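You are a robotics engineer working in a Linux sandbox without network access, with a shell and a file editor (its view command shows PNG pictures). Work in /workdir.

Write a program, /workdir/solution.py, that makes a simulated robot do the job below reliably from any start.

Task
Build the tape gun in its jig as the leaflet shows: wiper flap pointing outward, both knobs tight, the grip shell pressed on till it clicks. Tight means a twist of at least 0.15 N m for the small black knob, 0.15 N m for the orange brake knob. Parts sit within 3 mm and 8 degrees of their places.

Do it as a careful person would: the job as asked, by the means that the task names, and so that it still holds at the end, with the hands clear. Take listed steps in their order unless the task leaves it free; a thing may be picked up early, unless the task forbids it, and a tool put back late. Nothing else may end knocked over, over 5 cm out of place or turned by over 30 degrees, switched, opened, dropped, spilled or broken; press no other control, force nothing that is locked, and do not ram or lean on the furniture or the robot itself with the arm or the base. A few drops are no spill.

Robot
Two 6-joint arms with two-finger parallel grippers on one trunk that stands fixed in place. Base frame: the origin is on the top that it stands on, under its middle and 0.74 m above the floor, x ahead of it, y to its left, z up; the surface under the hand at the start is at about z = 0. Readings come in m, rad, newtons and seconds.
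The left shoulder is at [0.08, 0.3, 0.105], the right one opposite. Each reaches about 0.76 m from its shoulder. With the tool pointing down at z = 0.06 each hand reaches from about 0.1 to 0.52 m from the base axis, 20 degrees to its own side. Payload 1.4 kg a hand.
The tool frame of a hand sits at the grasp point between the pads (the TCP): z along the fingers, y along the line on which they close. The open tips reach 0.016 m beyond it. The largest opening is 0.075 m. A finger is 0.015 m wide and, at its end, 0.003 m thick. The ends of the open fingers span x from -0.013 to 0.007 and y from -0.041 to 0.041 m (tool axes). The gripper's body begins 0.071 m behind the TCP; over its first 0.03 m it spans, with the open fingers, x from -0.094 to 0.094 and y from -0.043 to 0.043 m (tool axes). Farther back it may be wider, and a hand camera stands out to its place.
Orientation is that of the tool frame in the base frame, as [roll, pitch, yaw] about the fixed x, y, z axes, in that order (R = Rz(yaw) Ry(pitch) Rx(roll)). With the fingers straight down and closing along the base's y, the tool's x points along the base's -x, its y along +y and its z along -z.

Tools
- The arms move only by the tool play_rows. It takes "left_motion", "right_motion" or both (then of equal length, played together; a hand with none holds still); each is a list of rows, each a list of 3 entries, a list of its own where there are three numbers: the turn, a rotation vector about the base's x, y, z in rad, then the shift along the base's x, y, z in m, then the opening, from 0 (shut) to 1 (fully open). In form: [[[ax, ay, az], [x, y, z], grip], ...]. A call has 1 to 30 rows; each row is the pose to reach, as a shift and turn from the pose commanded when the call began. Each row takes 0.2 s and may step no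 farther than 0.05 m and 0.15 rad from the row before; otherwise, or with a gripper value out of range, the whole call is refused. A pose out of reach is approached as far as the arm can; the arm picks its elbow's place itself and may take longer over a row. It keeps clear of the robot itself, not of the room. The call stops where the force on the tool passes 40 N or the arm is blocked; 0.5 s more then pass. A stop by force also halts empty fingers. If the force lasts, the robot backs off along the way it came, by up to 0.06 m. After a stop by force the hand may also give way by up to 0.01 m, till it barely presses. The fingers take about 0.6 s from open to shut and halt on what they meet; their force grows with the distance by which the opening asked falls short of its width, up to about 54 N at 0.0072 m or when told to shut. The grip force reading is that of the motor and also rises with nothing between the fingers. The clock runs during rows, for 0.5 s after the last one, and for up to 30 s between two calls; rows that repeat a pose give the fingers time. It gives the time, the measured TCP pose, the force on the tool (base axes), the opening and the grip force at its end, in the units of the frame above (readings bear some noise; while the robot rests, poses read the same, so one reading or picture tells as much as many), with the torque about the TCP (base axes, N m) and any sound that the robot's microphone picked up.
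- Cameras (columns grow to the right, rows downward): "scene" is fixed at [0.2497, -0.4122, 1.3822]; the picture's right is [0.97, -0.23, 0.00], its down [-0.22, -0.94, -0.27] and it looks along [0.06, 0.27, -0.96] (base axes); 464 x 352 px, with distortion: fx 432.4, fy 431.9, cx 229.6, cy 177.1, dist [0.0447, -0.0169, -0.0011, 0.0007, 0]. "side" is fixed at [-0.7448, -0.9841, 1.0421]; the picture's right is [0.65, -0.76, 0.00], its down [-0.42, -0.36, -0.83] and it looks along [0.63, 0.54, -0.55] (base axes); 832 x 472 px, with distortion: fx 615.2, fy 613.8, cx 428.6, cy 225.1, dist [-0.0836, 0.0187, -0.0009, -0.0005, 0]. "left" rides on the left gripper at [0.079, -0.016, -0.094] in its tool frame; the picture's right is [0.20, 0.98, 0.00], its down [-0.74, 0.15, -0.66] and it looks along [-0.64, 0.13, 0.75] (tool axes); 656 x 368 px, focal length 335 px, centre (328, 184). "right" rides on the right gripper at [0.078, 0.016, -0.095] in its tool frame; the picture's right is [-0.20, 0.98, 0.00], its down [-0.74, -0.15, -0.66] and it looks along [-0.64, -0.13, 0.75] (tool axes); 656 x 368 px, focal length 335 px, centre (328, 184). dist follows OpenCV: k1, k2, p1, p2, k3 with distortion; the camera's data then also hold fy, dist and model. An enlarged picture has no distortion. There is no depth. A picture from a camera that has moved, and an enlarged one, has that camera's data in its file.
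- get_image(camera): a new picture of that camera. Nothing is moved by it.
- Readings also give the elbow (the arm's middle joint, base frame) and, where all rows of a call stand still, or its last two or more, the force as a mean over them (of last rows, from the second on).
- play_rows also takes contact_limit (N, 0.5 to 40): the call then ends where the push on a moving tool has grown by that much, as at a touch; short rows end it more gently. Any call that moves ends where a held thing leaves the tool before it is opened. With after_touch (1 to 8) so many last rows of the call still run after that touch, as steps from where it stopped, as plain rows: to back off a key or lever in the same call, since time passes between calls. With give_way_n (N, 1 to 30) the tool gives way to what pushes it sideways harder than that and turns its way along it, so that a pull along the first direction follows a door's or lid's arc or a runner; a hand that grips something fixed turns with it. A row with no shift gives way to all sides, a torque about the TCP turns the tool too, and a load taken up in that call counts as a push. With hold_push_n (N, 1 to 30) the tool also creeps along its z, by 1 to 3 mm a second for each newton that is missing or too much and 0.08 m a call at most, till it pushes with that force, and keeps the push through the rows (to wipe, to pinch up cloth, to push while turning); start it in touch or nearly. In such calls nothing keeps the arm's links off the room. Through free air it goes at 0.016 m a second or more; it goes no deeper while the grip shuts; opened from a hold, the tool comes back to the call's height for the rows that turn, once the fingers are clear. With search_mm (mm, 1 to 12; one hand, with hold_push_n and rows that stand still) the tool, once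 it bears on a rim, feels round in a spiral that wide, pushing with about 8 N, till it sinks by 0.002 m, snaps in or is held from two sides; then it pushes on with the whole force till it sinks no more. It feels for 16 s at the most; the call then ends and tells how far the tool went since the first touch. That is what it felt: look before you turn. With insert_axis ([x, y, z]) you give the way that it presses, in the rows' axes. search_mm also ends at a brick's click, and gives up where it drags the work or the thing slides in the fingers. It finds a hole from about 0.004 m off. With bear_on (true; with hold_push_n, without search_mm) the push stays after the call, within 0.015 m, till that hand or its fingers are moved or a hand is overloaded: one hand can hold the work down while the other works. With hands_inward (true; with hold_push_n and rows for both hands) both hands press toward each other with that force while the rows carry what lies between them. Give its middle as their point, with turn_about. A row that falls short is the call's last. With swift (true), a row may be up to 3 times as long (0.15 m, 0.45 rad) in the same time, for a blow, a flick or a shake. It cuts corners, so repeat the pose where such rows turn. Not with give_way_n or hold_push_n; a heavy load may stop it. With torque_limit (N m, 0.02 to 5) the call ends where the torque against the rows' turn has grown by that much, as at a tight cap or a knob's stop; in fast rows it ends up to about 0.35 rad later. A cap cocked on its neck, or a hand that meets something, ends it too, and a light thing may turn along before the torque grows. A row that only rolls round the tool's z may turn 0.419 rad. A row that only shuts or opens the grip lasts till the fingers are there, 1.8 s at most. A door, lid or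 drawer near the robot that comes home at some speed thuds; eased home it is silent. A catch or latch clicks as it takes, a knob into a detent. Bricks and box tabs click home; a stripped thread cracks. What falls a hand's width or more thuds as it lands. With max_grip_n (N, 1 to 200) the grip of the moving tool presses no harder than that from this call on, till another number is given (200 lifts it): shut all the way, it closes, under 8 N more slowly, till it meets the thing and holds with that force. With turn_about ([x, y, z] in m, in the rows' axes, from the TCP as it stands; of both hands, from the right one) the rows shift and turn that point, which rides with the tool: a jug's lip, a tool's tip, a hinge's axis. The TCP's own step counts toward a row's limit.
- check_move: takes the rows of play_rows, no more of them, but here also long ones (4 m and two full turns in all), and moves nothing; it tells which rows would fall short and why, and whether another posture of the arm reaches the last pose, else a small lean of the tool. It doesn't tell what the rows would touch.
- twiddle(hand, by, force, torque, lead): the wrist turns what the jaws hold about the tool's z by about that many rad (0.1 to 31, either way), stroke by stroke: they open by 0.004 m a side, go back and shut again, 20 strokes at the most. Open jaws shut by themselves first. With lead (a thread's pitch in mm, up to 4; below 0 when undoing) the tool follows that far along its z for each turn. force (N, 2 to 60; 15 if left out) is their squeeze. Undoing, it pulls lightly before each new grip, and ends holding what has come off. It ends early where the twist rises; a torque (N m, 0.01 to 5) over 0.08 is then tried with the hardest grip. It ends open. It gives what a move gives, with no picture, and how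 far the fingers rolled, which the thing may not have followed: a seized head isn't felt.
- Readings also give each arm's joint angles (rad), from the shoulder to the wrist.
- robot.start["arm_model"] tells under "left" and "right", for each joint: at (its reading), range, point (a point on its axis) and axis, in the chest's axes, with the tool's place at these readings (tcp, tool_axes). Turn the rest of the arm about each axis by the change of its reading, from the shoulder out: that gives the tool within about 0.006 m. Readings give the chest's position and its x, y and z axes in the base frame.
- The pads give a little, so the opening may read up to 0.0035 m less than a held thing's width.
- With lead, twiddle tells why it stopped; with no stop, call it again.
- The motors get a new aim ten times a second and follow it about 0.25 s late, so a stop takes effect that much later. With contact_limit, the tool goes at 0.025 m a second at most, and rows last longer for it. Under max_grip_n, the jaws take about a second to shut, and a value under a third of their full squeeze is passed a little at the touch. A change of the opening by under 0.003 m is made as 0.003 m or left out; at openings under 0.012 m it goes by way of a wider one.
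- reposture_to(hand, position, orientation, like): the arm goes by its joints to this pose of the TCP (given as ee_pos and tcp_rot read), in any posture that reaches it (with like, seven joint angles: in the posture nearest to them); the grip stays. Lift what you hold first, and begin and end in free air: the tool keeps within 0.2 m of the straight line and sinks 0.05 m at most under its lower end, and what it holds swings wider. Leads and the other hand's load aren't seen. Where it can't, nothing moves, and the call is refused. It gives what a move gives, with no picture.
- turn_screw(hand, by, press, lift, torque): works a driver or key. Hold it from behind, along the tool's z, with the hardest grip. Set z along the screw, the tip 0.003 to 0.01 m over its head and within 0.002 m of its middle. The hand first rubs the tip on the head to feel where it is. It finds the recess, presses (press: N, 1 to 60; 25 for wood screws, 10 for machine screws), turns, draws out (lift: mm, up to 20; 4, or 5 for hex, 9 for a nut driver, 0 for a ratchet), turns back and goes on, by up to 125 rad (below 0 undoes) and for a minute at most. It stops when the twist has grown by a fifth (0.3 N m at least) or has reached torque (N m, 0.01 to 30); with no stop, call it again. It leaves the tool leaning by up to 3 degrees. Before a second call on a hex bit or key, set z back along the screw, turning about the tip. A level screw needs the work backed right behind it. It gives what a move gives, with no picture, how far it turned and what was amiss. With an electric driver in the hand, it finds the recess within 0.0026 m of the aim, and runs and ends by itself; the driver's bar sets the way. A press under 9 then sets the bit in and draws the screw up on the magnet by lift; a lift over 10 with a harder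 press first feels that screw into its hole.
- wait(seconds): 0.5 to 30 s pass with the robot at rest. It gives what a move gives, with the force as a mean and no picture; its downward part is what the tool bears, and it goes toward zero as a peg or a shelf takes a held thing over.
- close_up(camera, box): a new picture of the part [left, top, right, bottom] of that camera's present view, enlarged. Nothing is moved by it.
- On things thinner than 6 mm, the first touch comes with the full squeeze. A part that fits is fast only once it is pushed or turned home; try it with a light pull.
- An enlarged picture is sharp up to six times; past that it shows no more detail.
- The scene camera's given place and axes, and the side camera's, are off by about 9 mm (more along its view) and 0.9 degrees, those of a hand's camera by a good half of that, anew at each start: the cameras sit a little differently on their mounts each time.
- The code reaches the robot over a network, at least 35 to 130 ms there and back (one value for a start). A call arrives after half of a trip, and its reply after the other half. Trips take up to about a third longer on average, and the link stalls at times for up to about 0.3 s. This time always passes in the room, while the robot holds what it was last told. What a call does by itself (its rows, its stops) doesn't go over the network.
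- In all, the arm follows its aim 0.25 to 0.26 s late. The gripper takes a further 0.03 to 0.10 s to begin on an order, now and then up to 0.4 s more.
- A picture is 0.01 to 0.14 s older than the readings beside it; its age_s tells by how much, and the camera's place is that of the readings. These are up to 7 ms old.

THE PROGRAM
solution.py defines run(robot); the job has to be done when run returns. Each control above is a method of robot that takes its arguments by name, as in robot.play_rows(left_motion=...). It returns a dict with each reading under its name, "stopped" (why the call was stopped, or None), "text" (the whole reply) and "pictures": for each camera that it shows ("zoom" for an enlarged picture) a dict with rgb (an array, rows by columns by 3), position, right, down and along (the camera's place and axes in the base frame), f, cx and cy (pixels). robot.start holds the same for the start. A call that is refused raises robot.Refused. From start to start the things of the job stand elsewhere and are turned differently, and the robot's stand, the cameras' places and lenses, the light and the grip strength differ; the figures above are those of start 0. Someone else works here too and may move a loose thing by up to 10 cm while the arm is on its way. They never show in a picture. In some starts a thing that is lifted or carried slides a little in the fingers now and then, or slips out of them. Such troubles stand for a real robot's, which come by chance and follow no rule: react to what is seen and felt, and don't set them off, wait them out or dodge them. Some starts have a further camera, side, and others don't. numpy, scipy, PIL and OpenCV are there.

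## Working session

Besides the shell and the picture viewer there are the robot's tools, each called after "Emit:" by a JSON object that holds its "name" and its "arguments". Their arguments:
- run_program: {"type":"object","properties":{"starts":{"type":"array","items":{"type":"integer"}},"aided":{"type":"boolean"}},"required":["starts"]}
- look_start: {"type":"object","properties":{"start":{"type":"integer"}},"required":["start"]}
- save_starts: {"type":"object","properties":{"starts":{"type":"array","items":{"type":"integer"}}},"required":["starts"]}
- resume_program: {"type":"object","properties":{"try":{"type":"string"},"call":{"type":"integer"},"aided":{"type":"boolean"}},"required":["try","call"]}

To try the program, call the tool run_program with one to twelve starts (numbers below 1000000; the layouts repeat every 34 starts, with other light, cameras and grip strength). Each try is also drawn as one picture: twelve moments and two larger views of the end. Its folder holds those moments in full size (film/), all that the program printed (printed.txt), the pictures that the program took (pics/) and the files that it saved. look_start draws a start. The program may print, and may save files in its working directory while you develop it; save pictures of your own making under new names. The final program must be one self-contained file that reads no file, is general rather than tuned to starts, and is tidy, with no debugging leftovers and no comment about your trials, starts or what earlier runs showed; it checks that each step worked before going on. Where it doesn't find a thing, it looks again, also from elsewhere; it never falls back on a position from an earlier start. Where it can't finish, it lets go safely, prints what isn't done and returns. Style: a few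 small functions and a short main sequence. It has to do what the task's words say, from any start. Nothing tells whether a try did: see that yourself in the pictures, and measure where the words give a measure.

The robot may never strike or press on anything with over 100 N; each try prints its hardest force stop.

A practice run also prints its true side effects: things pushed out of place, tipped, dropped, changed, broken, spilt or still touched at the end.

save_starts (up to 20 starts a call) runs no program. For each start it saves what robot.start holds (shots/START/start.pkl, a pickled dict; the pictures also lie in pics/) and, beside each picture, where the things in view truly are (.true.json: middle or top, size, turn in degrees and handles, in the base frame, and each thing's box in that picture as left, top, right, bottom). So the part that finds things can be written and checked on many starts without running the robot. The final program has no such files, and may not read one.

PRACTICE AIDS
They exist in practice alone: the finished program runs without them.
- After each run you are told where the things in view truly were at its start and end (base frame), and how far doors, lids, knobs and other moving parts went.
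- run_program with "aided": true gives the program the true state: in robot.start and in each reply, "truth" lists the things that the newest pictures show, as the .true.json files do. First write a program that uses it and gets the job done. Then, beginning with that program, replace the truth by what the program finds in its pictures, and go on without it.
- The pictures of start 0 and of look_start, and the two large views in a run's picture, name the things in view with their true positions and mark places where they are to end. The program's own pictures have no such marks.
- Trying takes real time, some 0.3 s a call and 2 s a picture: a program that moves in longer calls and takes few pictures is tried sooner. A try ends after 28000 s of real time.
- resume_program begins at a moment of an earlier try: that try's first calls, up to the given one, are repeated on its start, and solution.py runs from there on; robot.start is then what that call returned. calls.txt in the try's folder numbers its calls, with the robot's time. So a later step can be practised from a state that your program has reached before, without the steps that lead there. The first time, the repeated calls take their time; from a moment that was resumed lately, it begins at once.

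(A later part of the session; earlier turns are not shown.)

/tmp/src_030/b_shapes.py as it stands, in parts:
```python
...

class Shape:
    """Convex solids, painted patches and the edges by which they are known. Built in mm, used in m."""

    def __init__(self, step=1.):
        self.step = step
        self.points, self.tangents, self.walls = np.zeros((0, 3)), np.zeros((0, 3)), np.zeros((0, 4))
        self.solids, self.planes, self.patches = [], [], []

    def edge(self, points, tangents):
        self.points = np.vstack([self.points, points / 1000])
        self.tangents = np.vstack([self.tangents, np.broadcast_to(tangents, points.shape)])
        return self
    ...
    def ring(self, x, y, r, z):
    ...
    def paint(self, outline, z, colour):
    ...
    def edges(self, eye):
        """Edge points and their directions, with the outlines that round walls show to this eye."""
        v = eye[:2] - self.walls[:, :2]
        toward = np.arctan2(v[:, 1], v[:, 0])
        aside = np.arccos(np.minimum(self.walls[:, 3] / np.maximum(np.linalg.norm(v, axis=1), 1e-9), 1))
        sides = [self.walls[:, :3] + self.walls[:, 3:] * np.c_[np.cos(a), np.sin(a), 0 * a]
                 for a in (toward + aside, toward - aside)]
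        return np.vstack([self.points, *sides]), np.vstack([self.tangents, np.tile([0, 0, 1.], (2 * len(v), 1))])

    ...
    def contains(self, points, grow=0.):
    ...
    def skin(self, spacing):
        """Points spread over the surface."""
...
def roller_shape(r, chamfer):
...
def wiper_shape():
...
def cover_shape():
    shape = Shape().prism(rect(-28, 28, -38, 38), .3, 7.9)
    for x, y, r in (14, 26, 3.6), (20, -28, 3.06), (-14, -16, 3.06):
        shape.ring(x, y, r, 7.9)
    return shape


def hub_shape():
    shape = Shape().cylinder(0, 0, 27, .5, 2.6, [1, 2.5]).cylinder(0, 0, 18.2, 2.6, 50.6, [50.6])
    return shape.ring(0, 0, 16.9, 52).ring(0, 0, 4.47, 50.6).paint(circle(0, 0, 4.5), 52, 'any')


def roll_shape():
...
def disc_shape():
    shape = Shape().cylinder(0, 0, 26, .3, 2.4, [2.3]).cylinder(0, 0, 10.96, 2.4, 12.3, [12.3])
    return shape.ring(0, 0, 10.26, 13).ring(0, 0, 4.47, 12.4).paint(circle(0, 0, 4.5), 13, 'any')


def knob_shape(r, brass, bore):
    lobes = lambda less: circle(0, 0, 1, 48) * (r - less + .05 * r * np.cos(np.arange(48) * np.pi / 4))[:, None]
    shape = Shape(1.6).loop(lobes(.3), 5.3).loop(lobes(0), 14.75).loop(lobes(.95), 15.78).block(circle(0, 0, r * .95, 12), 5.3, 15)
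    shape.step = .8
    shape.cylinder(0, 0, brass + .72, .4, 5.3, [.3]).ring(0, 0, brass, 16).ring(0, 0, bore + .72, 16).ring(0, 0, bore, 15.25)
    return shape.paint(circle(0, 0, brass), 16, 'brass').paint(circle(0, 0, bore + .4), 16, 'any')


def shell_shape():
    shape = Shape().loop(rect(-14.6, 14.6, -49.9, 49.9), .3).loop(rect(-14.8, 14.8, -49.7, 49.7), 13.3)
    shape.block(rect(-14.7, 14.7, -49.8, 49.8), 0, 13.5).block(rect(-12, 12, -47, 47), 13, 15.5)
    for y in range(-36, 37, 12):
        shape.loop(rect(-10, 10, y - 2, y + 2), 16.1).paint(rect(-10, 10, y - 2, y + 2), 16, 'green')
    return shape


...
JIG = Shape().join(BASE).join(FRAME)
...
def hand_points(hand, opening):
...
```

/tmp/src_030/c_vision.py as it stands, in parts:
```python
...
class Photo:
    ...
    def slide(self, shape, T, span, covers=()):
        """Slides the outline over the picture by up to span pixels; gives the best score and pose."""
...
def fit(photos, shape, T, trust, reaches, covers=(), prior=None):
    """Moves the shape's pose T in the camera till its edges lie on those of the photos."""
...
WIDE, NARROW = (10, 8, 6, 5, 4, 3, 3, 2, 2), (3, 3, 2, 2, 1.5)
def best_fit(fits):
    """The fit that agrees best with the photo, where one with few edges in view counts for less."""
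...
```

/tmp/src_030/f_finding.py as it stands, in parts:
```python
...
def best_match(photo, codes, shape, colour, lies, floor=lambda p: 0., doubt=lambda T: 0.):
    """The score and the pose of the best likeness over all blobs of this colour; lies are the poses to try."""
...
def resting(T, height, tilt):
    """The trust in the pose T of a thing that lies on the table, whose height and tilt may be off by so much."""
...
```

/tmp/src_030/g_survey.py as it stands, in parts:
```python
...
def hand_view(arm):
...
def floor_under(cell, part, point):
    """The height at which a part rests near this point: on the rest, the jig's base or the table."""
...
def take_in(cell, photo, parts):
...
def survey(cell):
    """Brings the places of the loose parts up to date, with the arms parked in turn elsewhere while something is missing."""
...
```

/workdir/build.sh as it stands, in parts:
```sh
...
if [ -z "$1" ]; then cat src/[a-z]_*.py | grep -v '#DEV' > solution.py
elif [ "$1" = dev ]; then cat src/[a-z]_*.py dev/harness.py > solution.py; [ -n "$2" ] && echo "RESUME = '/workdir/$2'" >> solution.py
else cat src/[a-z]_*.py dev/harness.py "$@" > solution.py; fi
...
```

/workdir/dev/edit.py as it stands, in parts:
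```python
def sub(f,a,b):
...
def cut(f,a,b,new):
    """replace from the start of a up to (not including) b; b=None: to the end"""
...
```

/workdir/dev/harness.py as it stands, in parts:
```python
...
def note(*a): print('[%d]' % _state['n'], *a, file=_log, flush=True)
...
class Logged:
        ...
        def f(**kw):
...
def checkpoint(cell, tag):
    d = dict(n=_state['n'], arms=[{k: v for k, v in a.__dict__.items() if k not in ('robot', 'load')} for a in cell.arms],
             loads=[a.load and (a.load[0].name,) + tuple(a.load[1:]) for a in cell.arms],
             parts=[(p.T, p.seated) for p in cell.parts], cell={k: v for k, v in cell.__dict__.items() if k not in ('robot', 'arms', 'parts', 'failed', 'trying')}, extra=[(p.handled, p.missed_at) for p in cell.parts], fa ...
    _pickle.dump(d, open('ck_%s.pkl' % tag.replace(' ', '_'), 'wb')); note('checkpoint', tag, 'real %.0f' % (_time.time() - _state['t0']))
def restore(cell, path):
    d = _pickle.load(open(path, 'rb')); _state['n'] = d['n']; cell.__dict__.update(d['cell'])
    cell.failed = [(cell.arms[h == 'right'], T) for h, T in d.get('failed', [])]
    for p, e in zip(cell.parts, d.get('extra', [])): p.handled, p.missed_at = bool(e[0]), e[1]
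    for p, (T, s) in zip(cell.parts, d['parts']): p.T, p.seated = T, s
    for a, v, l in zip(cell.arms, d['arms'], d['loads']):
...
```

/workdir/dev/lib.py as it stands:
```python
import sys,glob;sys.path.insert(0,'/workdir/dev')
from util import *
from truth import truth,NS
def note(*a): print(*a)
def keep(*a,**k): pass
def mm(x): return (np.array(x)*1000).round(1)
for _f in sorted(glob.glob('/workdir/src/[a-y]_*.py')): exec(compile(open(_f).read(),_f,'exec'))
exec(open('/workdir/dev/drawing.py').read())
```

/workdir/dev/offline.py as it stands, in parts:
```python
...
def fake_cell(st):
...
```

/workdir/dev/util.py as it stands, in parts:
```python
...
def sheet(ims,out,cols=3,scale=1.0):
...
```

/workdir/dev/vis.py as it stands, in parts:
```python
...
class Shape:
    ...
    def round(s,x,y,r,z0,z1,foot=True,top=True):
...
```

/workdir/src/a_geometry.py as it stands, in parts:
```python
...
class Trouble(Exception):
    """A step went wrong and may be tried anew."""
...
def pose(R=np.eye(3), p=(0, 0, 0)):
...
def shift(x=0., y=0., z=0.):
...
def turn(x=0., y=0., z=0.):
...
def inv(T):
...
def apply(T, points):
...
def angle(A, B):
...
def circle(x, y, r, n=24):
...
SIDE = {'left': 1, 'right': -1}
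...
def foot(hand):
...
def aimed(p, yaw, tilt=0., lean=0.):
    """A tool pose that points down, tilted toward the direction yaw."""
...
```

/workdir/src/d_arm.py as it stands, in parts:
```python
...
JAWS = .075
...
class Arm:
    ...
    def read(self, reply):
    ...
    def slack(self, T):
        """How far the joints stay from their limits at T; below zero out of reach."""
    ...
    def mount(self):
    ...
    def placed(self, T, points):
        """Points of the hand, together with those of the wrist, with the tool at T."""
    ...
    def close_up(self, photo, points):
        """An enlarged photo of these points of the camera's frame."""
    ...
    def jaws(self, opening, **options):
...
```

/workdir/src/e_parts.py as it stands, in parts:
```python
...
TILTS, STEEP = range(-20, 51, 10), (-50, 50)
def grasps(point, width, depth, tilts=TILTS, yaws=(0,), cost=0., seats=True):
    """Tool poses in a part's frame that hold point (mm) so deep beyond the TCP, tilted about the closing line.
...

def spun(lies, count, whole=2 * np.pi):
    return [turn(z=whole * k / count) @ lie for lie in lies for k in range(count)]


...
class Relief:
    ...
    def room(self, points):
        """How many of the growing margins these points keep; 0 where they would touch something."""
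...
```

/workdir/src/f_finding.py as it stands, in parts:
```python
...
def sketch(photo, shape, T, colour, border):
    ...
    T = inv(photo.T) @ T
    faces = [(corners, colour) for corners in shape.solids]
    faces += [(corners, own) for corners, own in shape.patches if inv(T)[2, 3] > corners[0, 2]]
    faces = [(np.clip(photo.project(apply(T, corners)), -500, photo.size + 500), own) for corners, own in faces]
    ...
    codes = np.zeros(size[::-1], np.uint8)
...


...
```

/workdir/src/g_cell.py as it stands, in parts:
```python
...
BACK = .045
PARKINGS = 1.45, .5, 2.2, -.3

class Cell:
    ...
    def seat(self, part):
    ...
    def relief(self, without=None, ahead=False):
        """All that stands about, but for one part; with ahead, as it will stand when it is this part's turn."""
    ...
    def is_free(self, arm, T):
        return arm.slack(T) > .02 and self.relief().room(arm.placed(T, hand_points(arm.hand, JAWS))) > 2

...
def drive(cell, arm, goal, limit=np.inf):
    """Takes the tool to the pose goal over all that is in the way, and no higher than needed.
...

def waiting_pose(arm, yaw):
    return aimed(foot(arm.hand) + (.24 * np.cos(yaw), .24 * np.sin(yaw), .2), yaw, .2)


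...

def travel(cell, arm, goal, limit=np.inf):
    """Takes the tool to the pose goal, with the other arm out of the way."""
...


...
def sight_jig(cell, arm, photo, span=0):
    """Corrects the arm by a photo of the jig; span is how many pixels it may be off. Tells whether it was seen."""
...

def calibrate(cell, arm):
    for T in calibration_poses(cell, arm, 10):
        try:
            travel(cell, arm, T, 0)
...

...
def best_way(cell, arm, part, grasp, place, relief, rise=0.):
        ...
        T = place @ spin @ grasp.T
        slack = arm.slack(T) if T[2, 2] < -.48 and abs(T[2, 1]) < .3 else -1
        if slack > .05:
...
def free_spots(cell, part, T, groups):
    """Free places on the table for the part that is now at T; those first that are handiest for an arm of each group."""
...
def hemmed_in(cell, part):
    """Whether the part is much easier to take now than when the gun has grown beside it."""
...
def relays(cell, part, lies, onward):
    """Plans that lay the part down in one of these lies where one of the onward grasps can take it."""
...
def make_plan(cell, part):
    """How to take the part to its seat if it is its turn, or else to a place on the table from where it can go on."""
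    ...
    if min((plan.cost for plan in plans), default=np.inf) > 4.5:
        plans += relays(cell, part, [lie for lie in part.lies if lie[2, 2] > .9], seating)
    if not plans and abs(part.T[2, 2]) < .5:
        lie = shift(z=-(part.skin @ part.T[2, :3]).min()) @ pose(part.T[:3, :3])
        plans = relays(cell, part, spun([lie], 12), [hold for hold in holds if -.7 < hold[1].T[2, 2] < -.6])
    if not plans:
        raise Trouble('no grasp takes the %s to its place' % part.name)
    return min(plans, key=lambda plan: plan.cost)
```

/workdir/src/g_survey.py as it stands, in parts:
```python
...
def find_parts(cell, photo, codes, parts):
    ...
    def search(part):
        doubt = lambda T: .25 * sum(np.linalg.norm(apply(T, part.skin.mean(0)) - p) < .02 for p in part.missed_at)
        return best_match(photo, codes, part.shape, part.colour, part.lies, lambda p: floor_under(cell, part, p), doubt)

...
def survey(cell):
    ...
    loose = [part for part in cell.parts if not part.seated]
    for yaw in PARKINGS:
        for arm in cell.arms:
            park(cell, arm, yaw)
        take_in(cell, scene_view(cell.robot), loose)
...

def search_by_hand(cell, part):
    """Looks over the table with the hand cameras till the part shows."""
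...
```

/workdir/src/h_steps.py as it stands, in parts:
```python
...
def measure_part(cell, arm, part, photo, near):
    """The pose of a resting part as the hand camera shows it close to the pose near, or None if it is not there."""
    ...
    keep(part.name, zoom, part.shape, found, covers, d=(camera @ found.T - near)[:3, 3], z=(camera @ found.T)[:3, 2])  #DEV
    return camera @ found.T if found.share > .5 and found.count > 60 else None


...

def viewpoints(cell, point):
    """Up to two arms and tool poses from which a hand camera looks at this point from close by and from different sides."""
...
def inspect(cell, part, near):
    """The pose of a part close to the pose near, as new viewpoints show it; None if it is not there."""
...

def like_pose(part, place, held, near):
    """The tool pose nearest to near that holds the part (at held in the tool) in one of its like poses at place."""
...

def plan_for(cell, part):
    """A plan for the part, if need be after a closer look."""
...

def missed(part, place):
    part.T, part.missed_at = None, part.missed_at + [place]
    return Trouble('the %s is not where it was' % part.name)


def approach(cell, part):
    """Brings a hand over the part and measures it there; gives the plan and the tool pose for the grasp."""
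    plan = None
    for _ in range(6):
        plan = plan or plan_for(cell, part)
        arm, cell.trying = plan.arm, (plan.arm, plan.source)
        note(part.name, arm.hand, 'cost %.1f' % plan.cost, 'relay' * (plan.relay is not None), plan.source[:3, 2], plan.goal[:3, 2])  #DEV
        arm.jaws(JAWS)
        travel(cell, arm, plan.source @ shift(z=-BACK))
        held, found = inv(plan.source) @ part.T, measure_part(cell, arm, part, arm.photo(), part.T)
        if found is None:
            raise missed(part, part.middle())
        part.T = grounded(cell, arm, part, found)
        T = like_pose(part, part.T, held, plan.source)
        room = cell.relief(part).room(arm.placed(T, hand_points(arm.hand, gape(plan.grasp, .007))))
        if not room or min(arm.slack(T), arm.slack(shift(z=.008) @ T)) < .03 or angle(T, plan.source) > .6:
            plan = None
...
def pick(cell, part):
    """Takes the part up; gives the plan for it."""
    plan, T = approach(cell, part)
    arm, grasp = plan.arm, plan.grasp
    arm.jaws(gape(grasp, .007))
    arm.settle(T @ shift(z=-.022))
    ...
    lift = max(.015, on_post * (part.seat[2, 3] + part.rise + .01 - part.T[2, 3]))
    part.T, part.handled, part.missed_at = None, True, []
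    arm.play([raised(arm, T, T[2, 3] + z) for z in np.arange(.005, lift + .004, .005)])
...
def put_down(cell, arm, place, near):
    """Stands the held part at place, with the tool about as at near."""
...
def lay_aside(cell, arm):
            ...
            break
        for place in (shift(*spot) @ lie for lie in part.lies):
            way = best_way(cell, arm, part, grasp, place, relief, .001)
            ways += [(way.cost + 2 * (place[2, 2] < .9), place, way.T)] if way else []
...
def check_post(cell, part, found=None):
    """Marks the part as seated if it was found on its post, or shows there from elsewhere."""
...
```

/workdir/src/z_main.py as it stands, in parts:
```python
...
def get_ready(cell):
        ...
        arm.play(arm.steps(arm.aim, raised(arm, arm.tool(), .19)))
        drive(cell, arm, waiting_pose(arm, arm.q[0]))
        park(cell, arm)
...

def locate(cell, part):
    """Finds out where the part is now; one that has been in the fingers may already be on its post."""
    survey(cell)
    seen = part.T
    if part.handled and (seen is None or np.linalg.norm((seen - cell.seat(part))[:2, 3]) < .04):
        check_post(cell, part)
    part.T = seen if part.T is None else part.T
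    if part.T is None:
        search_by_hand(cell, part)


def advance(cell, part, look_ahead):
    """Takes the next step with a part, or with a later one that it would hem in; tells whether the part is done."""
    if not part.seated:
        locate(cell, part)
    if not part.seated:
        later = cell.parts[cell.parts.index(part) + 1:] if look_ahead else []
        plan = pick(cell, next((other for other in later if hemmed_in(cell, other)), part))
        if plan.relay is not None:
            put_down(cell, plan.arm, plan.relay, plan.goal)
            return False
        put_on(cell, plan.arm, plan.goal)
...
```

View /workdir/view/a.png

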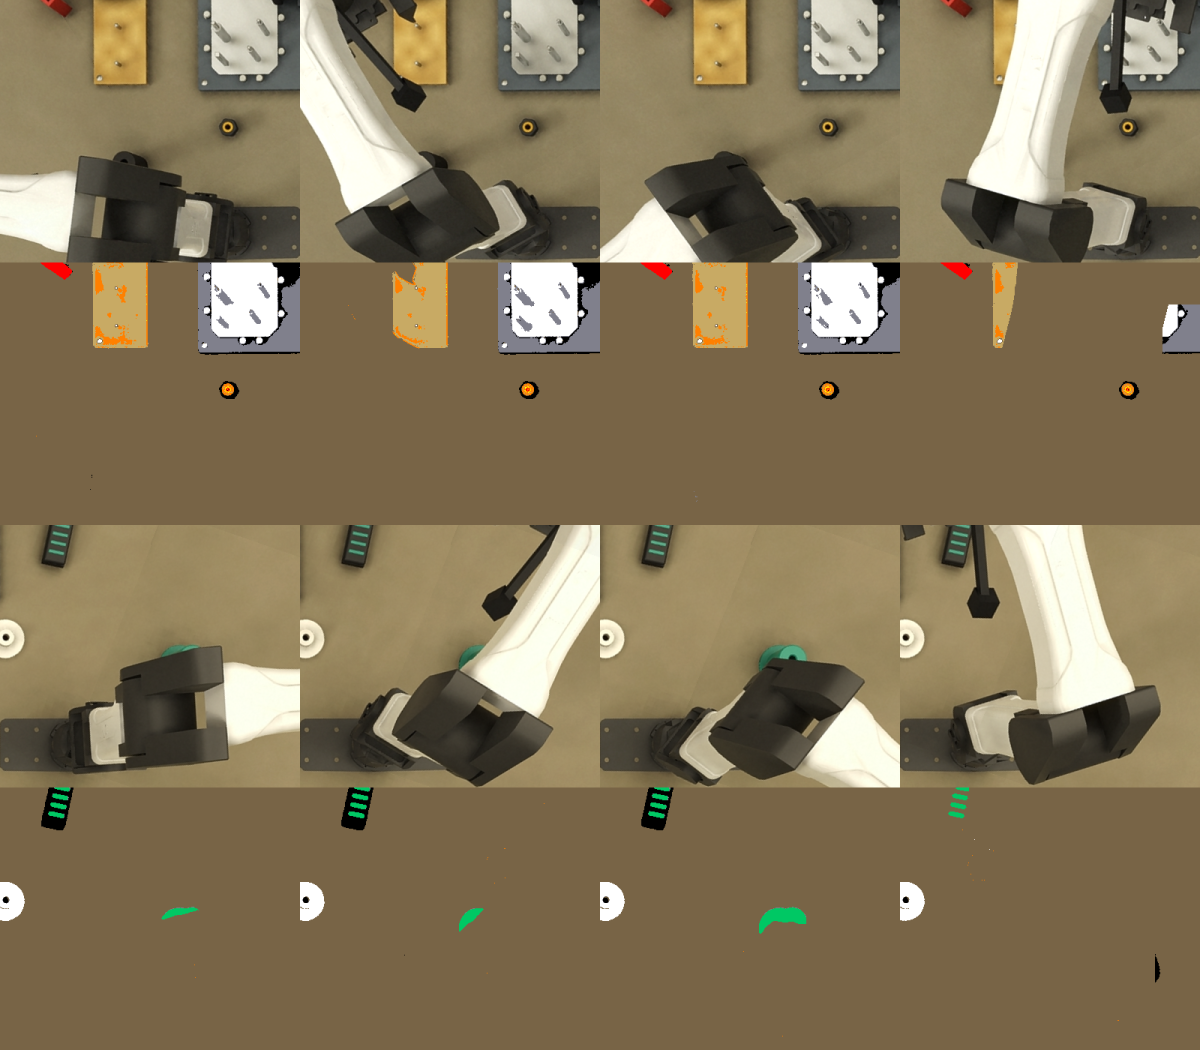

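```bash
cd /workdir && for r in runs/031_start1{36,40,41,44,46,47}; do grep -A7 "knob .* cost" $r/log.txt | grep "shut\|held" | sed 's/  */ /g' | awk '/shut/{printf "%s ",$3} /held/{if(!s[NR-1]) print $6,$(NF-2),$(NF-1),$NF; s[NR]=1}'; done; python3 dev/ins.py '031_*' | cut -c1-330; grep -c "travel lack" runs/031_*/log.txt | tr '\n' ' '; grep -h "stopped" runs/031_*/log.txt | grep -v torque | cut -c1-150
```

```text
22.0 0.80 10. -5.9 4.4]
28.0 0.78 1.8 -5.2 9.5]
21.8 0.82 10.3 -38. ]
27.9 0.79 5.5 4.3 27.8]
21.9 0.76 -10.4 10. -6.6]
28.1 0.83 -4.1 -7.2 0.4]
22.0 0.79 0.9 -5.3 -3.1]
27.8 0.66 -1.8 0.5 2.9]
22.2 0.79 -1.8 -1.2 -11.1]
28.2 0.80 -12.9 -1.8 -36.2]
22.2 0.70 14.6 1.6 22.4]
28.2 0.83 4.7 -8.3 25.5]
pressure roller 136:aaaa(0.4)Idddd 138:aaaa(0.4)Idddd 140:aaaa(0.9)Idddd 141:aa(0.6)Idddd 143:aaaaa(0.7)Idddd 144:aaa(0.9)Idddd 146:aaaa(0.4)Iddd 147:aaaaa(0.5)Idddd 153:aaa(0.1)Idddd 159:aaaa(0.9)Idddd 167:aaa(0.4)Idddd
guide roller 136:aaaa(0.3)Idddd 138:aa(0.1)Idddd 140:aaaa(1.0)Idddd 141:aaa(0.2)Iddd 143:aa(0.6)Iddd 144:aaaa(1.0)Idddd 146:aa(0.4)Iddd 147:aaaa(0.9)Idddd 153:aaaaa(1.3)Idddd 159:aaa(0.3)Iddd 167:aa(0.5)Idddd
wiper 136:aaaa(0.7)Iddd 138:aa(0.3)Iddd 140:aaaaa(1.6)Iddd 141:aaaa(0.7)Iddd 143:aaaa(0.6)Iddd 144:aaaaa(1.3)Iddd 146:aa(0.6)IdWWddd 147:aaaaa(0.9)Iddd 153:aaa(0.6)Iddd 159:aaaa(0.7)Iddd 167:aaaa(0.9)Iddd
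cover 136:aa(0.4)Id 138:aa(0.6)Id 140:aaaa(0.3)Id 141:aaa(0.2)Id 143:aaa(0.6)Id 144:aaaa(0.2)Id 146:aaaaa(1.5)Id 147:aaaaa(0.5)Id 153:aaaa(0.9)Id 159:aaa(0.5)Id 167:aaa(0.9)Id
black knob 136:aaaaa(0.7)I 138:aaaa(0.8)I 140:aaa(0.7)I 141:aaaaa(0.9)I 143:aaa(0.7)I 144:aaaa(1.1)I 146:aaaaa(1.2)I 147:aaaaa(0.9)I 153:aaa(0.9)I 159:aaaaa(0.0)I 167:aaaaa(0.7)I
hub 136:aaaaa(2.0)IdWddddd 138:aaaa(1.0)Iddddd 140:aaa(0.8)Iddddd 141:aaaaa(0.8)Iddddd 144:aa(0.6)Iddddd 146:aaa(0.4)Iddddd 147:aaa(0.7)Iddddd 153:aaa(0.4)Iddddd 159:aaaa(0.8)Iddddd 167:aaaa(1.0)Iddddd
tape roll 136:aaaaa(1.5)Iddddd 138:aaaaa(1.8)Iddddd 140:aaaaa(0.4)Iddddd 141:aaaaa(1.5)Iddddd 144:aaa(0.8)Idddd 146:aaa(0.7)Idddd 147:aaaa(1.0)Idddd 153:aaaa(0.6)Idddd 159:aaaa(1.0)Iddddd 167:aaaa(0.9)Idddd
retaining disc 136:aaaa(0.6)Id 138:aaa(0.9)Idd 140:aaa(0.1)Id 141:aaaa(0.5)Idd 144:aaaa(0.9)Id 146:aaaa(0.4)Id 147:aa(0.4)Idd 153:aa(0.4)Id 159:aaa(0.8)Id 167:aa(0.3)Id
orange knob 136:aaaa(0.7)I 138:aa(0.5)I 140:aaaa(0.3)I 141:aa(0.6)I 144:aaaa(0.4)I 146:aaaaa(0.4)I 147:aaaaa(2.0)I 153:aa(0.2)I 159:aaa(0.9)I 167:aaaaa(1.2)I
grip shell 136:aa(0.3)I 140:aaa(0.8)I 141:aaaaa(2.3)I 144:aaaa(0.4)I 146:aaa(0.8)I 147:aaaaa(1.1)I 153:aaaaa(2.1)IdWWaaaaa(2.0)I 159:aa(0.5)I 167:aaaa(0.3)I
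runs/031_start136/log.txt:0 runs/031_start138/log.txt:1 runs/031_start140/log.txt:0 runs/031_start141/log.txt:1 runs/031_start143/log.txt:0 runs/031_start144/log.txt:0 runs/031_start146/log.txt:1 runs/031_start147/log.txt:0 runs/031_start153/log.txt:0 runs/031_start154/log.txt:0 runs/031_start159/log.txt:1 runs/031_start167/log.txt:0 [606]    stopped: stopped in row 6 (right hand): the held thing left the tool; the commanded pose is now the measured one
[988]    stopped: out of reach
```

```bash
cd /workdir && cat > /tmp/a.py <<'E'
exec(open('/workdir/dev/offline.py').read())
ims=[]
for k in (111,118):
    d=pickle.load(open('runs/031_start138/fits/%03d.pkl'%k,'rb'));im=cv2.imdecode(d['png'],1)[::-1,::-1];ims.append(np.uint8((im/255.)**.6*255))
sheet(ims,'/workdir/view/a.png',2)
E
python3 /tmp/a.py
```

```text
(no output)
```

View /workdir/view/a.png

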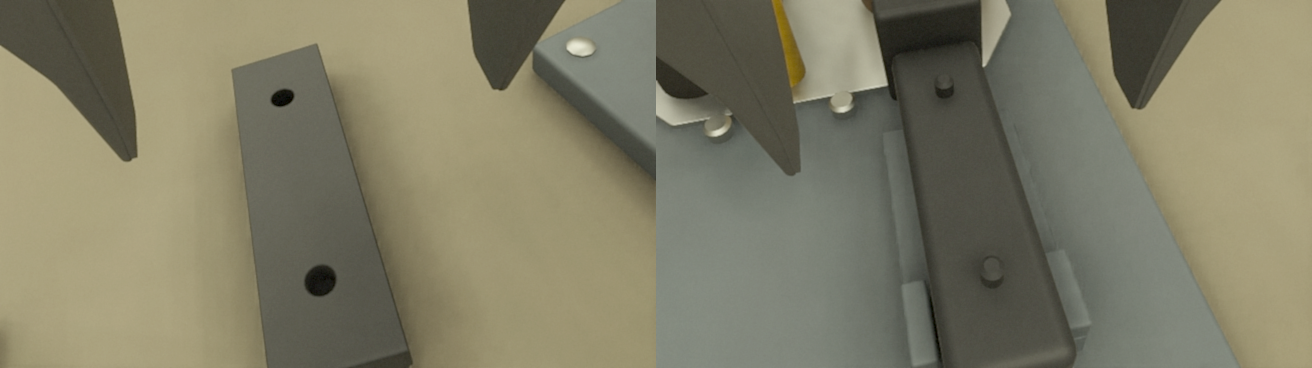

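```bash
cd /workdir && cat > /tmp/e.py <<'E'
import sys;sys.path.insert(0,'dev')
from edit import *
# shapes: undersides
sub('src/b_shapes.py','''Built in mm, used in m."""''','''Built in mm, used in m.

    Edges and patches at the height UNDER show only from below."""''')
sub('src/b_shapes.py',"class Shape:","UNDER = -.01\n\n\nclass Shape:")
sub('src/b_shapes.py',"        return np.vstack([self.points, *sides]), np.vstack([self.tangents, np.tile","        facing = (self.points[:, 2] >= 0) | (eye[2] < 0)\n        return np.vstack([self.points[facing], *sides]), np.vstack([self.tangents[facing], np.tile")
sub('src/b_shapes.py',"        shape.ring(x, y, r, 7.9)\n","        shape.ring(x, y, r, 7.9).ring(x, y, r, UNDER)\n")
sub('src/b_shapes.py',"    return shape.ring(0, 0, 16.9, 52)","    shape.ring(0, 0, 26.3, UNDER).ring(0, 0, 4.47, UNDER)\n    return shape.ring(0, 0, 16.9, 52)")
sub('src/b_shapes.py',"    return shape.ring(0, 0, 10.26, 13)","    shape.ring(0, 0, 25.8, UNDER).ring(0, 0, 4.47, UNDER)\n    return shape.ring(0, 0, 10.26, 13)")
sub('src/b_shapes.py',"    return shape.paint(circle(0, 0, brass), 16, 'brass').paint(circle(0, 0, bore + .4), 16, 'any')",
"""    for z in 16, UNDER:
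        shape.paint(circle(0, 0, brass), z, 'brass').paint(circle(0, 0, bore + .4), z, 'any')
    return shape.ring(0, 0, bore + .3, UNDER)""")
sub('src/b_shapes.py',"16, 'green')\n    return shape","16, 'green')\n    return shape.ring(0, 30, 3.4, UNDER).ring(0, -30, 3.4, UNDER)")
sub('src/f_finding.py',"if inv(T)[2, 3] > corners[0, 2]]","if (inv(T)[2, 3] > corners[0, 2]) == (corners[0, 2] > 0)]")
# parts
cut('src/e_parts.py',"def spun","REST =",'''def undersides(height, point, width, yaws=(0,), tilts=(45, -42)):
    """Steep grasps of a part of this height that lies upside down, where point is taken from the table."""
    return [g._replace(T=shift(z=height / 1000) @ turn(x=np.pi) @ g.T) for g in grasps(point, width, 12, tilts, yaws, seats=False)]


def spun(lies, count, whole=2 * np.pi):
    return [turn(z=whole * k / count) @ lie for lie in lies for k in range(count)]


def tipped(reach, height):
    """Poses of a flat part on either end, so far past the point of balance that it falls right side up."""
    return [shift(y=-reach / 1000, z=height / 1000) @ turn(x=1.19) @ shift(y=reach / 1000) @ turn(z=a) for a in (0, np.pi)]


class Part:
    def __init__(self, name, shape, colour, seat, top, turns, holds, flip=0, falls=(), halfway=None, guises=()):
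        """In mm: its seat on the frame and the top of what it is slipped over. It looks alike in so many turns
        about its z, and also upside down where flip gives its height. It may have fallen over by the rotations in falls;
        it is righted by way of the first of these, or of halfway. It is easily mistaken for itself moved by one of guises."""
        self.name, self.shape, self.colour, self.holds = name, shape, colour, holds
        self.seat, self.rise = shift(*np.array(seat) / 1000), (top - seat[2]) / 1000
        self.round = turns > 6
        self.flips = [np.eye(4)] + [shift(z=flip / 1000) @ turn(x=np.pi)] * bool(flip)
        self.turns = [over @ turn(z=2 * np.pi * k / turns) for over in self.flips[:1 + self.round] for k in range(turns)]
        self.skin = shape.skin(.005)
        self.guises = [np.eye(4), *guises]
        self.upright = spun([np.eye(4)], 1 if turns > 2 else 30 // turns, 2 * np.pi / turns)
        fallen = [self.laid(turn(*np.radians(fall))) for fall in falls]
        self.lies = self.upright + [T for lie in fallen for T in (spun([lie], 24) if lie[2, 2] > -.9 else [up @ lie for up in self.upright])]
        self.halfway = halfway or fallen[:1]
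        self.perch = {'black knob': .006, 'orange knob': .0065, 'grip shell': .001}.get(name, 0.)
        self.T, self.upset, self.seated, self.missed_at = None, False, False, []

    def laid(self, T):
        """The pose in which the part rests at the origin, turned as at T."""
        return shift(z=-(self.skin @ T[2, :3]).min()) @ pose(T[:3, :3])

    def middle(self):
        return apply(self.T, self.skin.mean(0))


def round_grasps(width, *heights):
    upright = [grasp for k, z in enumerate(heights) for grasp in grasps((0, 0, z), width, 3, cost=.4 * k)]
    far = grasps((0, 0, 43), width, 10, (55, 60), cost=2, seats=False)
    fallen = grasps((0, 0, 37), width, 10, STEEP, seats=False) + grasps((0, 0, 25), width, 10, (-90, 90), seats=False)
    return upright + far + fallen


def knob_grasps(width):
    upright = [grasp for tilt in TILTS for grasp in grasps((0, 0, 9.5 + abs(tilt) / 12), width, 9, (tilt,), (30,), max(0, tilt - 20) / 30)]
    return upright + grasps((0, 0, 10.5), width, 12, (46, -43), (30,), 1, False) + undersides(16, (0, 0, 7.3), width, (30,), (46, -42))


def wiper_grasps():
    holds = grasps((0, 0, 26), 16, 3, yaws=(0, 180)) + grasps((0, 0, 38), 16, 3, yaws=(0, 180), cost=.5)
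    holds += grasps((-14, 0, 36), 44, 12, STEEP, (90, -90), seats=False)
    holds += grasps((-14, 0, 25), 44, 12, (-110, -90, 90, 110), (90, -90), seats=False)
    holds += grasps((0, 0, 37), 16, 10, STEEP, (0, 180), seats=False) + grasps((0, 0, 25), 16, 10, (-90, 90), (0, 180), seats=False)
    return holds + [g._replace(T=shift(z=.025) @ turn(x=side * np.pi / 2) @ g.T)
                    for side in (1, -1) for g in grasps((0, 0, 0), 50, 10, (-20, 0, 20), (0, 180), seats=False)]


def cover_grasps():
    holds = grasps((0, 0, 5), 56, 11.5, yaws=(90, -90))
    holds += [g._replace(T=shift(y=y) @ g.T, cost=g.cost + 1, seats=False) for g in holds for y in (.024, -.024)]
    return holds + [grasp for y in (20, -20) for grasp in undersides(8, (0, y, 7.6), 56, (90, -90))]


def shell_grasps():
    holds = [grasp for y in (0, 22, -22) for grasp in grasps((0, y, 9), 29, 9, yaws=(90,), cost=abs(y) / 20)]
    holds += [g._replace(T=g.T @ shift(z=.0085) @ turn(x=lean) @ shift(z=-.012), seats=False) for g in holds for lean in (.2, -.2)]
    return holds + undersides(16, (0, 25, 9), 29, (90, -90))


def tape_gun_parts():
    """The parts in the order of the leaflet."""
    side, over, lobes = [(90, 0, 0)], [(180, 0, 0)], [turn(z=np.radians(a)) for a in (30, 15, 45)]
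    leaning = [turn(x=.17), turn(x=-.17), turn(z=.2), turn(z=-.2)]
    either_way = [turn(z=np.pi)] + leaning + [turn(z=np.pi) @ lean for lean in leaning]
    hub = round_grasps(36.5, 31) + undersides(52, (0, 0, 50.5), 54)
    disc = grasps((0, 0, 9), 22, 10.5) + undersides(13, (0, 0, 11.8), 52, tilts=(48, -44))
    return [
        Part('pressure roller', roller_shape(15, 0), 'black', (-54, 38, 15), 76, 36, round_grasps(30, 28, 38), 50, side),
        Part('guide roller', roller_shape(7.5, .7), 'brass', (-20, 26, 15), 76, 36, round_grasps(15, 28, 38), 50, side),
        Part('wiper', wiper_shape(), 'red', (-60, 80, 15), 67, 1, wiper_grasps(), 50, side + [(0, 90, 0)], guises=leaning[::-1]),
        Part('cover', cover_shape(), 'green', (-40, 54, 67), 89, 1, cover_grasps(), 0, over, tipped(38, 12), either_way),
        Part('black knob', knob_shape(11.45, 6.7, 3.32), 'black', (-26, 80, 75), 89, 6, knob_grasps(22), 0, side + over, guises=lobes),
        Part('hub', hub_shape(), 'green', (41, 66, 15), 94, 36, hub, 0, [(100, 0, 0)] + over),
        Part('tape roll', roll_shape(), 'brass', (41, 66, 18.5), 94, 36, round_grasps(58, 29), 48, side),
        Part('retaining disc', disc_shape(), 'white', (41, 66, 67), 94, 36, disc, 0, over, tipped(26, 24)[:1]),
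        Part('orange knob', knob_shape(14.31, 7.7, 4.32), 'brass', (41, 66, 80), 94, 6, knob_grasps(28), 0, side + over, guises=lobes),
        Part('grip shell', shell_shape(), 'black', (36, -48, 40), 46, 2, shell_grasps(), 0, over, tipped(50, 5)[:1],
             [shift(y=.012), shift(y=-.012)]),
    ]


''')
# cell
sub('src/g_cell.py',"PARKINGS = 1.45, .5, 2.2, -.3","PARKINGS = (1.45, .24), (2.2, .4), (.5, .24), (-.3, .36)")
cut('src/g_cell.py',"def waiting_pose","def travel",'''def waiting_pose(arm, yaw, reach):
    return aimed(foot(arm.hand) + (reach * np.cos(yaw), reach * np.sin(yaw), .2), yaw, 2.5 * reach - .4)


def park(cell, arm, parking=PARKINGS[0]):
    T = waiting_pose(arm, parking[0] * SIDE[arm.hand], parking[1])
    if arm.parked != parking and cell.is_free(arm, T):
        drive(cell, arm, T)
        arm.parked = parking


''')
sub('src/g_cell.py',"T[2, 2] < -.48 and","T[2, 2] < -.3 and")
sub('src/g_cell.py',"[lie for lie in part.lies if lie[2, 2] > .9], seating","part.upright, seating")
cut('src/g_cell.py',"    if not plans and abs(part.T[2, 2]) < .5:","    if not plans:\n        raise",'''    if not plans and part.T[2, 2] < .5:
        lies = part.halfway if part.T[2, 2] < -.5 else [part.laid(part.T)]
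        plans = relays(cell, part, spun(lies, 12), [hold for hold in holds if -.75 < hold[1].T[2, 2] < -.6])
''')
# survey
sub('src/g_survey.py',"        return best_match(photo, codes, part.shape, part.colour, part.lies, lambda","        lies = part.lies if part.upset or part.flips[1:] else part.upright\n        return best_match(photo, codes, part.shape, part.colour, lies, lambda")
sub('src/g_survey.py',"    for yaw in PARKINGS:\n        for arm in cell.arms:\n            park(cell, arm, yaw)","    for parking in PARKINGS:\n        for arm in cell.arms:\n            park(cell, arm, parking)")
cut('src/g_survey.py',"def search_by_hand",None,'''def viewpoints(cell, point, ranges):
    """Up to two arms and tool poses from which a hand camera looks at this point, from one of these ranges and from different sides."""
    arms, found = sorted(cell.arms, key=lambda arm: abs(np.linalg.norm(point - foot(arm.hand)) - .33)), []
    for far, tilt, swing, arm in product(ranges, (.1, .45, .8), (.6, -.6, 0, 1.3, -1.3, 1.9, -1.9), arms):
        out = point - foot(arm.hand)
        T = aimed(point, np.arctan2(out[1], out[0]) + swing, tilt)
        T[:3, 3] += point - apply(T @ arm.mount(), np.array([0, -.27 * far, far]))
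        if len(found) < 2 and all(angle(T, other) > .8 for _, other in found) and cell.is_free(arm, T):
            found.append((arm, T))
    return found


def search_by_hand(cell, parts):
    """Looks over the table with the hand cameras, from the robot outward, till these parts show."""
    for x, y in product((.15, .32, .49), np.linspace(-.63, .63, 8)):
        missing = [part for part in parts if part.T is None]
        for arm, T in viewpoints(cell, np.array([x, y, 0]), (.3, .25, .36))[:1] if missing else ():
            arm.jaws(JAWS)
            travel(cell, arm, T)
            take_in(cell, hand_view(arm), missing)


''')
sub('src/g_cell.py',"return arm.slack(T) > .02 and self.relief().room(arm.placed(T, hand_points(arm.hand, JAWS))) > 2","""clear = min(np.linalg.norm((T[:3, 3] - foot(arm.hand))[:2]), np.linalg.norm(T[:2, 3])) > .16
        return clear and arm.slack(T) > .02 and self.relief().room(arm.placed(T, hand_points(arm.hand, JAWS))) > 2""")
# steps
sub('src/h_steps.py',"    return camera @ found.T if found.share > .5 and found.count > 60 else None\n",'''    in_jig = JIG.contains(apply(inv(cell.jig) @ camera @ found.T, part.skin), -.003).mean()
    return camera @ found.T if found.share > .5 and found.count > 60 and in_jig < .04 else None


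def likeliest_lie(cell, arm, part, photo, near):
    """Of all the ways in which the part may lie about the pose near, the one that agrees best with the photo."""
    camera, middle = arm.camera(), part.skin.mean(0)
    covers, floor = cell.covers(arm, camera, part), floor_under(cell, part, apply(near, middle))
    places = [shift(*apply(near - lie, middle)[:2], floor) @ lie for lie in part.lies]
    attempt = lambda view, T, place, span, reaches: fit(
        [view], part.shape, view.slide(part.shape, T, span, covers)[1], resting(place, .002, .03), reaches, covers)
    rough = [attempt(photo, inv(camera) @ place, place, 45, WIDE[2:]) for place in places]
    zoom = arm.close_up(photo, apply(best_fit(rough).T, part.skin))
    fine = [attempt(zoom, found.T, place, 24, WIDE[3:]) for found, place in zip(rough, places)]
    note('   lies', {round(z, 1): max((round(f.share, 2), f.count) for f, p in zip(fine, places) if p[2, 2] == z) for z in {p[2, 2] for p in places}})  #DEV
    return min((camera @ best_fit(fine).T @ over for over in part.flips), key=lambda T: angle(T, near) - 4 * T[2, 2])
''')
cut('src/h_steps.py',"def viewpoints","def like_pose",'''def inspect(cell, part, near, any_lie=False):
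    """The pose of a part close to the pose near, as new viewpoints show it; None if it is not there."""
    part.T, found = near, None
    for arm, T in viewpoints(cell, part.middle(), (.185, .23, .29)):
        if found is None:
            arm.jaws(JAWS)
            travel(cell, arm, T)
            photo = arm.photo()
            sight_jig(cell, arm, photo, 20)
            found = measure_part(cell, arm, part, photo, likeliest_lie(cell, arm, part, photo, near) if any_lie else near)
    part.T = found
    return found


''')
cut('src/h_steps.py',"def plan_for","def approach",'''def missed(part, place):
    part.T, part.upset, part.missed_at = None, True, part.missed_at + [place]
    return Trouble('the %s is not where it was' % part.name)


def look_closer(cell, part):
    place = part.middle()
    if inspect(cell, part, part.T, part.upset) is None:
        raise missed(part, place)


def plan_for(cell, part):
    """A plan for the part, if need be after a closer look."""
    try:
        return make_plan(cell, part)
    except Trouble:
        look_closer(cell, part)
        return make_plan(cell, part)


''')
sub('src/h_steps.py',"    arm, grasp = plan.arm, plan.grasp\n","    arm, grasp, part.upset = plan.arm, plan.grasp, True\n")
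sub('src/h_steps.py',"part.T, part.handled, part.missed_at = None, True, []","part.T, part.missed_at = None, []")
sub('src/h_steps.py',"        for place in (shift(*spot) @ lie for lie in part.lies):\n            way","        for place in (shift(*spot) @ lie for lie in part.lies):\n            way")
sub('src/z_main.py',"waiting_pose(arm, arm.q[0])","waiting_pose(arm, arm.q[0], .24)")
sub('src/z_main.py',"        calibrate(cell, arm)\n","        calibrate(cell, arm)\n    search_by_hand(cell, cell.parts)\n")
cut('src/z_main.py',"def locate","def advance",'''def locate(cell, part):
    """Finds out where and how the part lies now; one that has been upset may also be on its post."""
    survey(cell)
    seen = part.T
    if part.upset and (seen is None or np.linalg.norm((seen - cell.seat(part))[:2, 3]) < .04):
        check_post(cell, part)
        if part.T is not None:
            return
    part.T = seen
    search_by_hand(cell, [part])
    if part.T is None:
        part.missed_at = []
        raise Trouble('the %s is nowhere to be seen' % part.name)
    if part.upset:
        look_closer(cell, part)


''')
sub('src/z_main.py',"""        plan = pick(cell, next((other for other in later if hemmed_in(cell, other)), part))
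        if plan.relay is not None:
            put_down(cell, plan.arm, plan.relay, plan.goal)
""","""        taken = next((other for other in later if hemmed_in(cell, other)), part)
        plan = pick(cell, taken)
        if plan.relay is not None:
            put_down(cell, plan.arm, plan.relay, plan.goal)
            taken.upset = plan.relay[2, 2] < .9
""")
sub('dev/harness.py','extra=[(p.handled, p.missed_at)','extra=[(p.upset, p.missed_at)')
sub('dev/harness.py','p.handled, p.missed_at = bool(e[0]), e[1]','p.upset, p.missed_at = bool(e[0]) and not p.seated, e[1]')
E
python3 /tmp/e.py && cat > dev/flips.py <<'E'
"""flips.py layouts: plans for fallen parts"""
exec(open('/workdir/dev/offline.py').read())
import time
for st in map(int,sys.argv[1:]):
    rng=np.random.default_rng(st);cell=fake_cell(st);out=[];t=time.time()
    for i,part in enumerate(cell.parts):
        T0=part.T
        if i in (2,3):
            part.T=shift(*free_spots(cell,part,T0,[cell.arms])[2]);T0=part.T
        kinds={round(l[2,2],1)+round(abs(l[2,0]))*.01:l for l in part.lies[::-1] if l[2,2]<.9}
        for z,lie in kinds.items():
            s='%s%.0f:'%(part.name[:3],z);lie=turn(z=rng.uniform(0,7))@lie
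            part.T=shift(*(T0[:3,3]-apply(lie,part.skin.mean(0)))[:2])@lie
            try:
                for k in range(5):
                    p=make_plan(cell,part);s+='%.0f'%p.cost
                    if p.relay is None: break
                    part.T=p.relay;s+='>'
                    if .2<part.T[2,2]<.5: part.T=shift(*part.T[:2,3])@turn(z=rng.uniform(0,7))
            except Trouble as e: s+='NONE(%.2f)'%min(np.linalg.norm(part.T[:2,3]-foot(h)[:2]) for h in SIDE)
            out.append(s)
        part.T=cell.seat(part);part.seated=True
    print(st,*out,'%.0fs'%(time.time()-t),flush=True)
E
(timeout 570 python3 dev/flips.py 0 2 4 6 8 10 > /tmp/t1.txt 2>&1 & timeout 570 python3 dev/flips.py 1 3 5 7 9 11 > /tmp/t2.txt 2>&1; wait); cat /tmp/t1.txt /tmp/t2.txt
```

```text
0 pre0:8>0 gui0:NONE(0.22) wip0:5>9>1 wip0:3>6>1 cov-1:10>2 bla-1:NONE(0.51) bla0:NONE(0.52) hub-1:6>4>1 hub-0:6>5>0 tap0:3>0 ret-1:NONE(0.25) ora-1:NONE(0.18) ora0:8 gri-1:NONE(0.46) 15s
2 pre0:3>0 gui0:NONE(0.44) wip0:5>4>1 wip0:3>4>1 cov-1:NONE(0.35) bla-1:NONE(0.37) bla0:6>3 hub-1:5>3>0 hub-0:5>3>0 tap0:5>0 ret-1:NONE(0.27) ora-1:NONE(0.17) ora0:13>11>0 gri-1:NONE(0.46) 11s
4 pre0:7>0 gui0:NONE(0.28) wip0:5>5>2 wip0:3>4>1 cov-1:NONE(0.24) bla-1:NONE(0.31) bla0:7>1 hub-1:5>4>0 hub-0:6>0 tap0:4>0 ret-1:NONE(0.37) ora-1:NONE(0.36) ora0:5 gri-1:5>1 15s
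6 pre0:6>0 gui0:NONE(0.52) wip0:4>5>2 wip0:5>1 cov-1:NONE(0.32) bla-1:NONE(0.49) bla0:NONE(0.50) hub-1:5>5>0 hub-0:5>4>0 tap0:7>0 ret-1:NONE(0.20) ora-1:NONE(0.39) ora0:6>4>0 gri-1:NONE(0.44) 13s
8 pre0:4>0 gui0:NONE(0.32) wip0:7>1 wip0:4>1 cov-1:NONE(0.32) bla-1:NONE(0.29) bla0:5>1 hub-1:8>4>0 hub-0:7>6>0 tap0:3>0 ret-1:NONE(0.39) ora-1:NONE(0.17) ora0:NONE(0.17) gri-1:NONE(0.46) 15s
10 pre0:2 gui0:NONE(0.29) wip0:5>4>1 wip0:3>5>1 cov-1:11>3>1 bla-1:NONE(0.25) bla0:13>7>1 hub-1:7>5>1 hub-0:4>1 tap0:4>1 ret-1:NONE(0.17) ora-1:NONE(0.41) ora0:5>1 gri-1:6>1 14s
1 pre0:5>5 gui0:NONE(0.38) wip0:5>5>2 wip0:4>1 cov-1:12>3>1 bla-1:NONE(0.48) bla0:15>1 hub-1:5>3>0 hub-0:7>0 tap0:4>0 ret-1:NONE(0.47) ora-1:NONE(0.45) ora0:NONE(0.45) gri-1:9>1 17s
3 pre0:5>0 gui0:NONE(0.48) wip0:4>4>1 wip0:9>2 cov-1:11>2 bla-1:NONE(0.45) bla0:7>7>1 hub-1:5>4>0 hub-0:5>3>0 tap0:4>0 ret-1:NONE(0.28) ora-1:NONE(0.30) ora0:NONE(0.31) gri-1:NONE(0.13) 11s
5 pre0:5>5>1 gui0:NONE(0.48) wip0:10>1 wip0:4>7>3 cov-1:NONE(0.17) bla-1:NONE(0.53) bla0:10>19>1 hub-1:6>5>1 hub-0:6>0 tap0:4>0 ret-1:NONE(0.17) ora-1:NONE(0.33) ora0:16>15>2 gri-1:NONE(0.40) 17s
7 pre0:6>0 gui0:NONE(0.32) wip0:4>9>1 wip0:3>4>1 cov-1:5>1 bla-1:NONE(0.28) bla0:7 hub-1:7>5>1 hub-0:9>6>1 tap0:4>1 ret-1:NONE(0.17) ora-1:NONE(0.45) ora0:7>1 gri-1:NONE(0.29) 17s
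9 pre0:7>1 gui0:NONE(0.35) wip0:8>1 wip0:4>5>1 cov-1:NONE(0.18) bla-1:NONE(0.15) bla0:5>1 hub-1:4>3>0 hub-0:3>0 tap0:3>0 ret-1:NONE(0.45) ora-1:NONE(0.34) ora0:7>0 gri-1:5>1 14s
11 pre0:9>1 gui0:NONE(0.33) wip0:9>1 wip0:4>6>1 cov-1:NONE(0.22) bla-1:NONE(0.53) bla0:10>7 hub-1:8>6>1 hub-0:6>1 tap0:9>1 ret-1:NONE(0.21) ora-1:NONE(0.19) ora0:14>2 gri-1:8>1 16s
```

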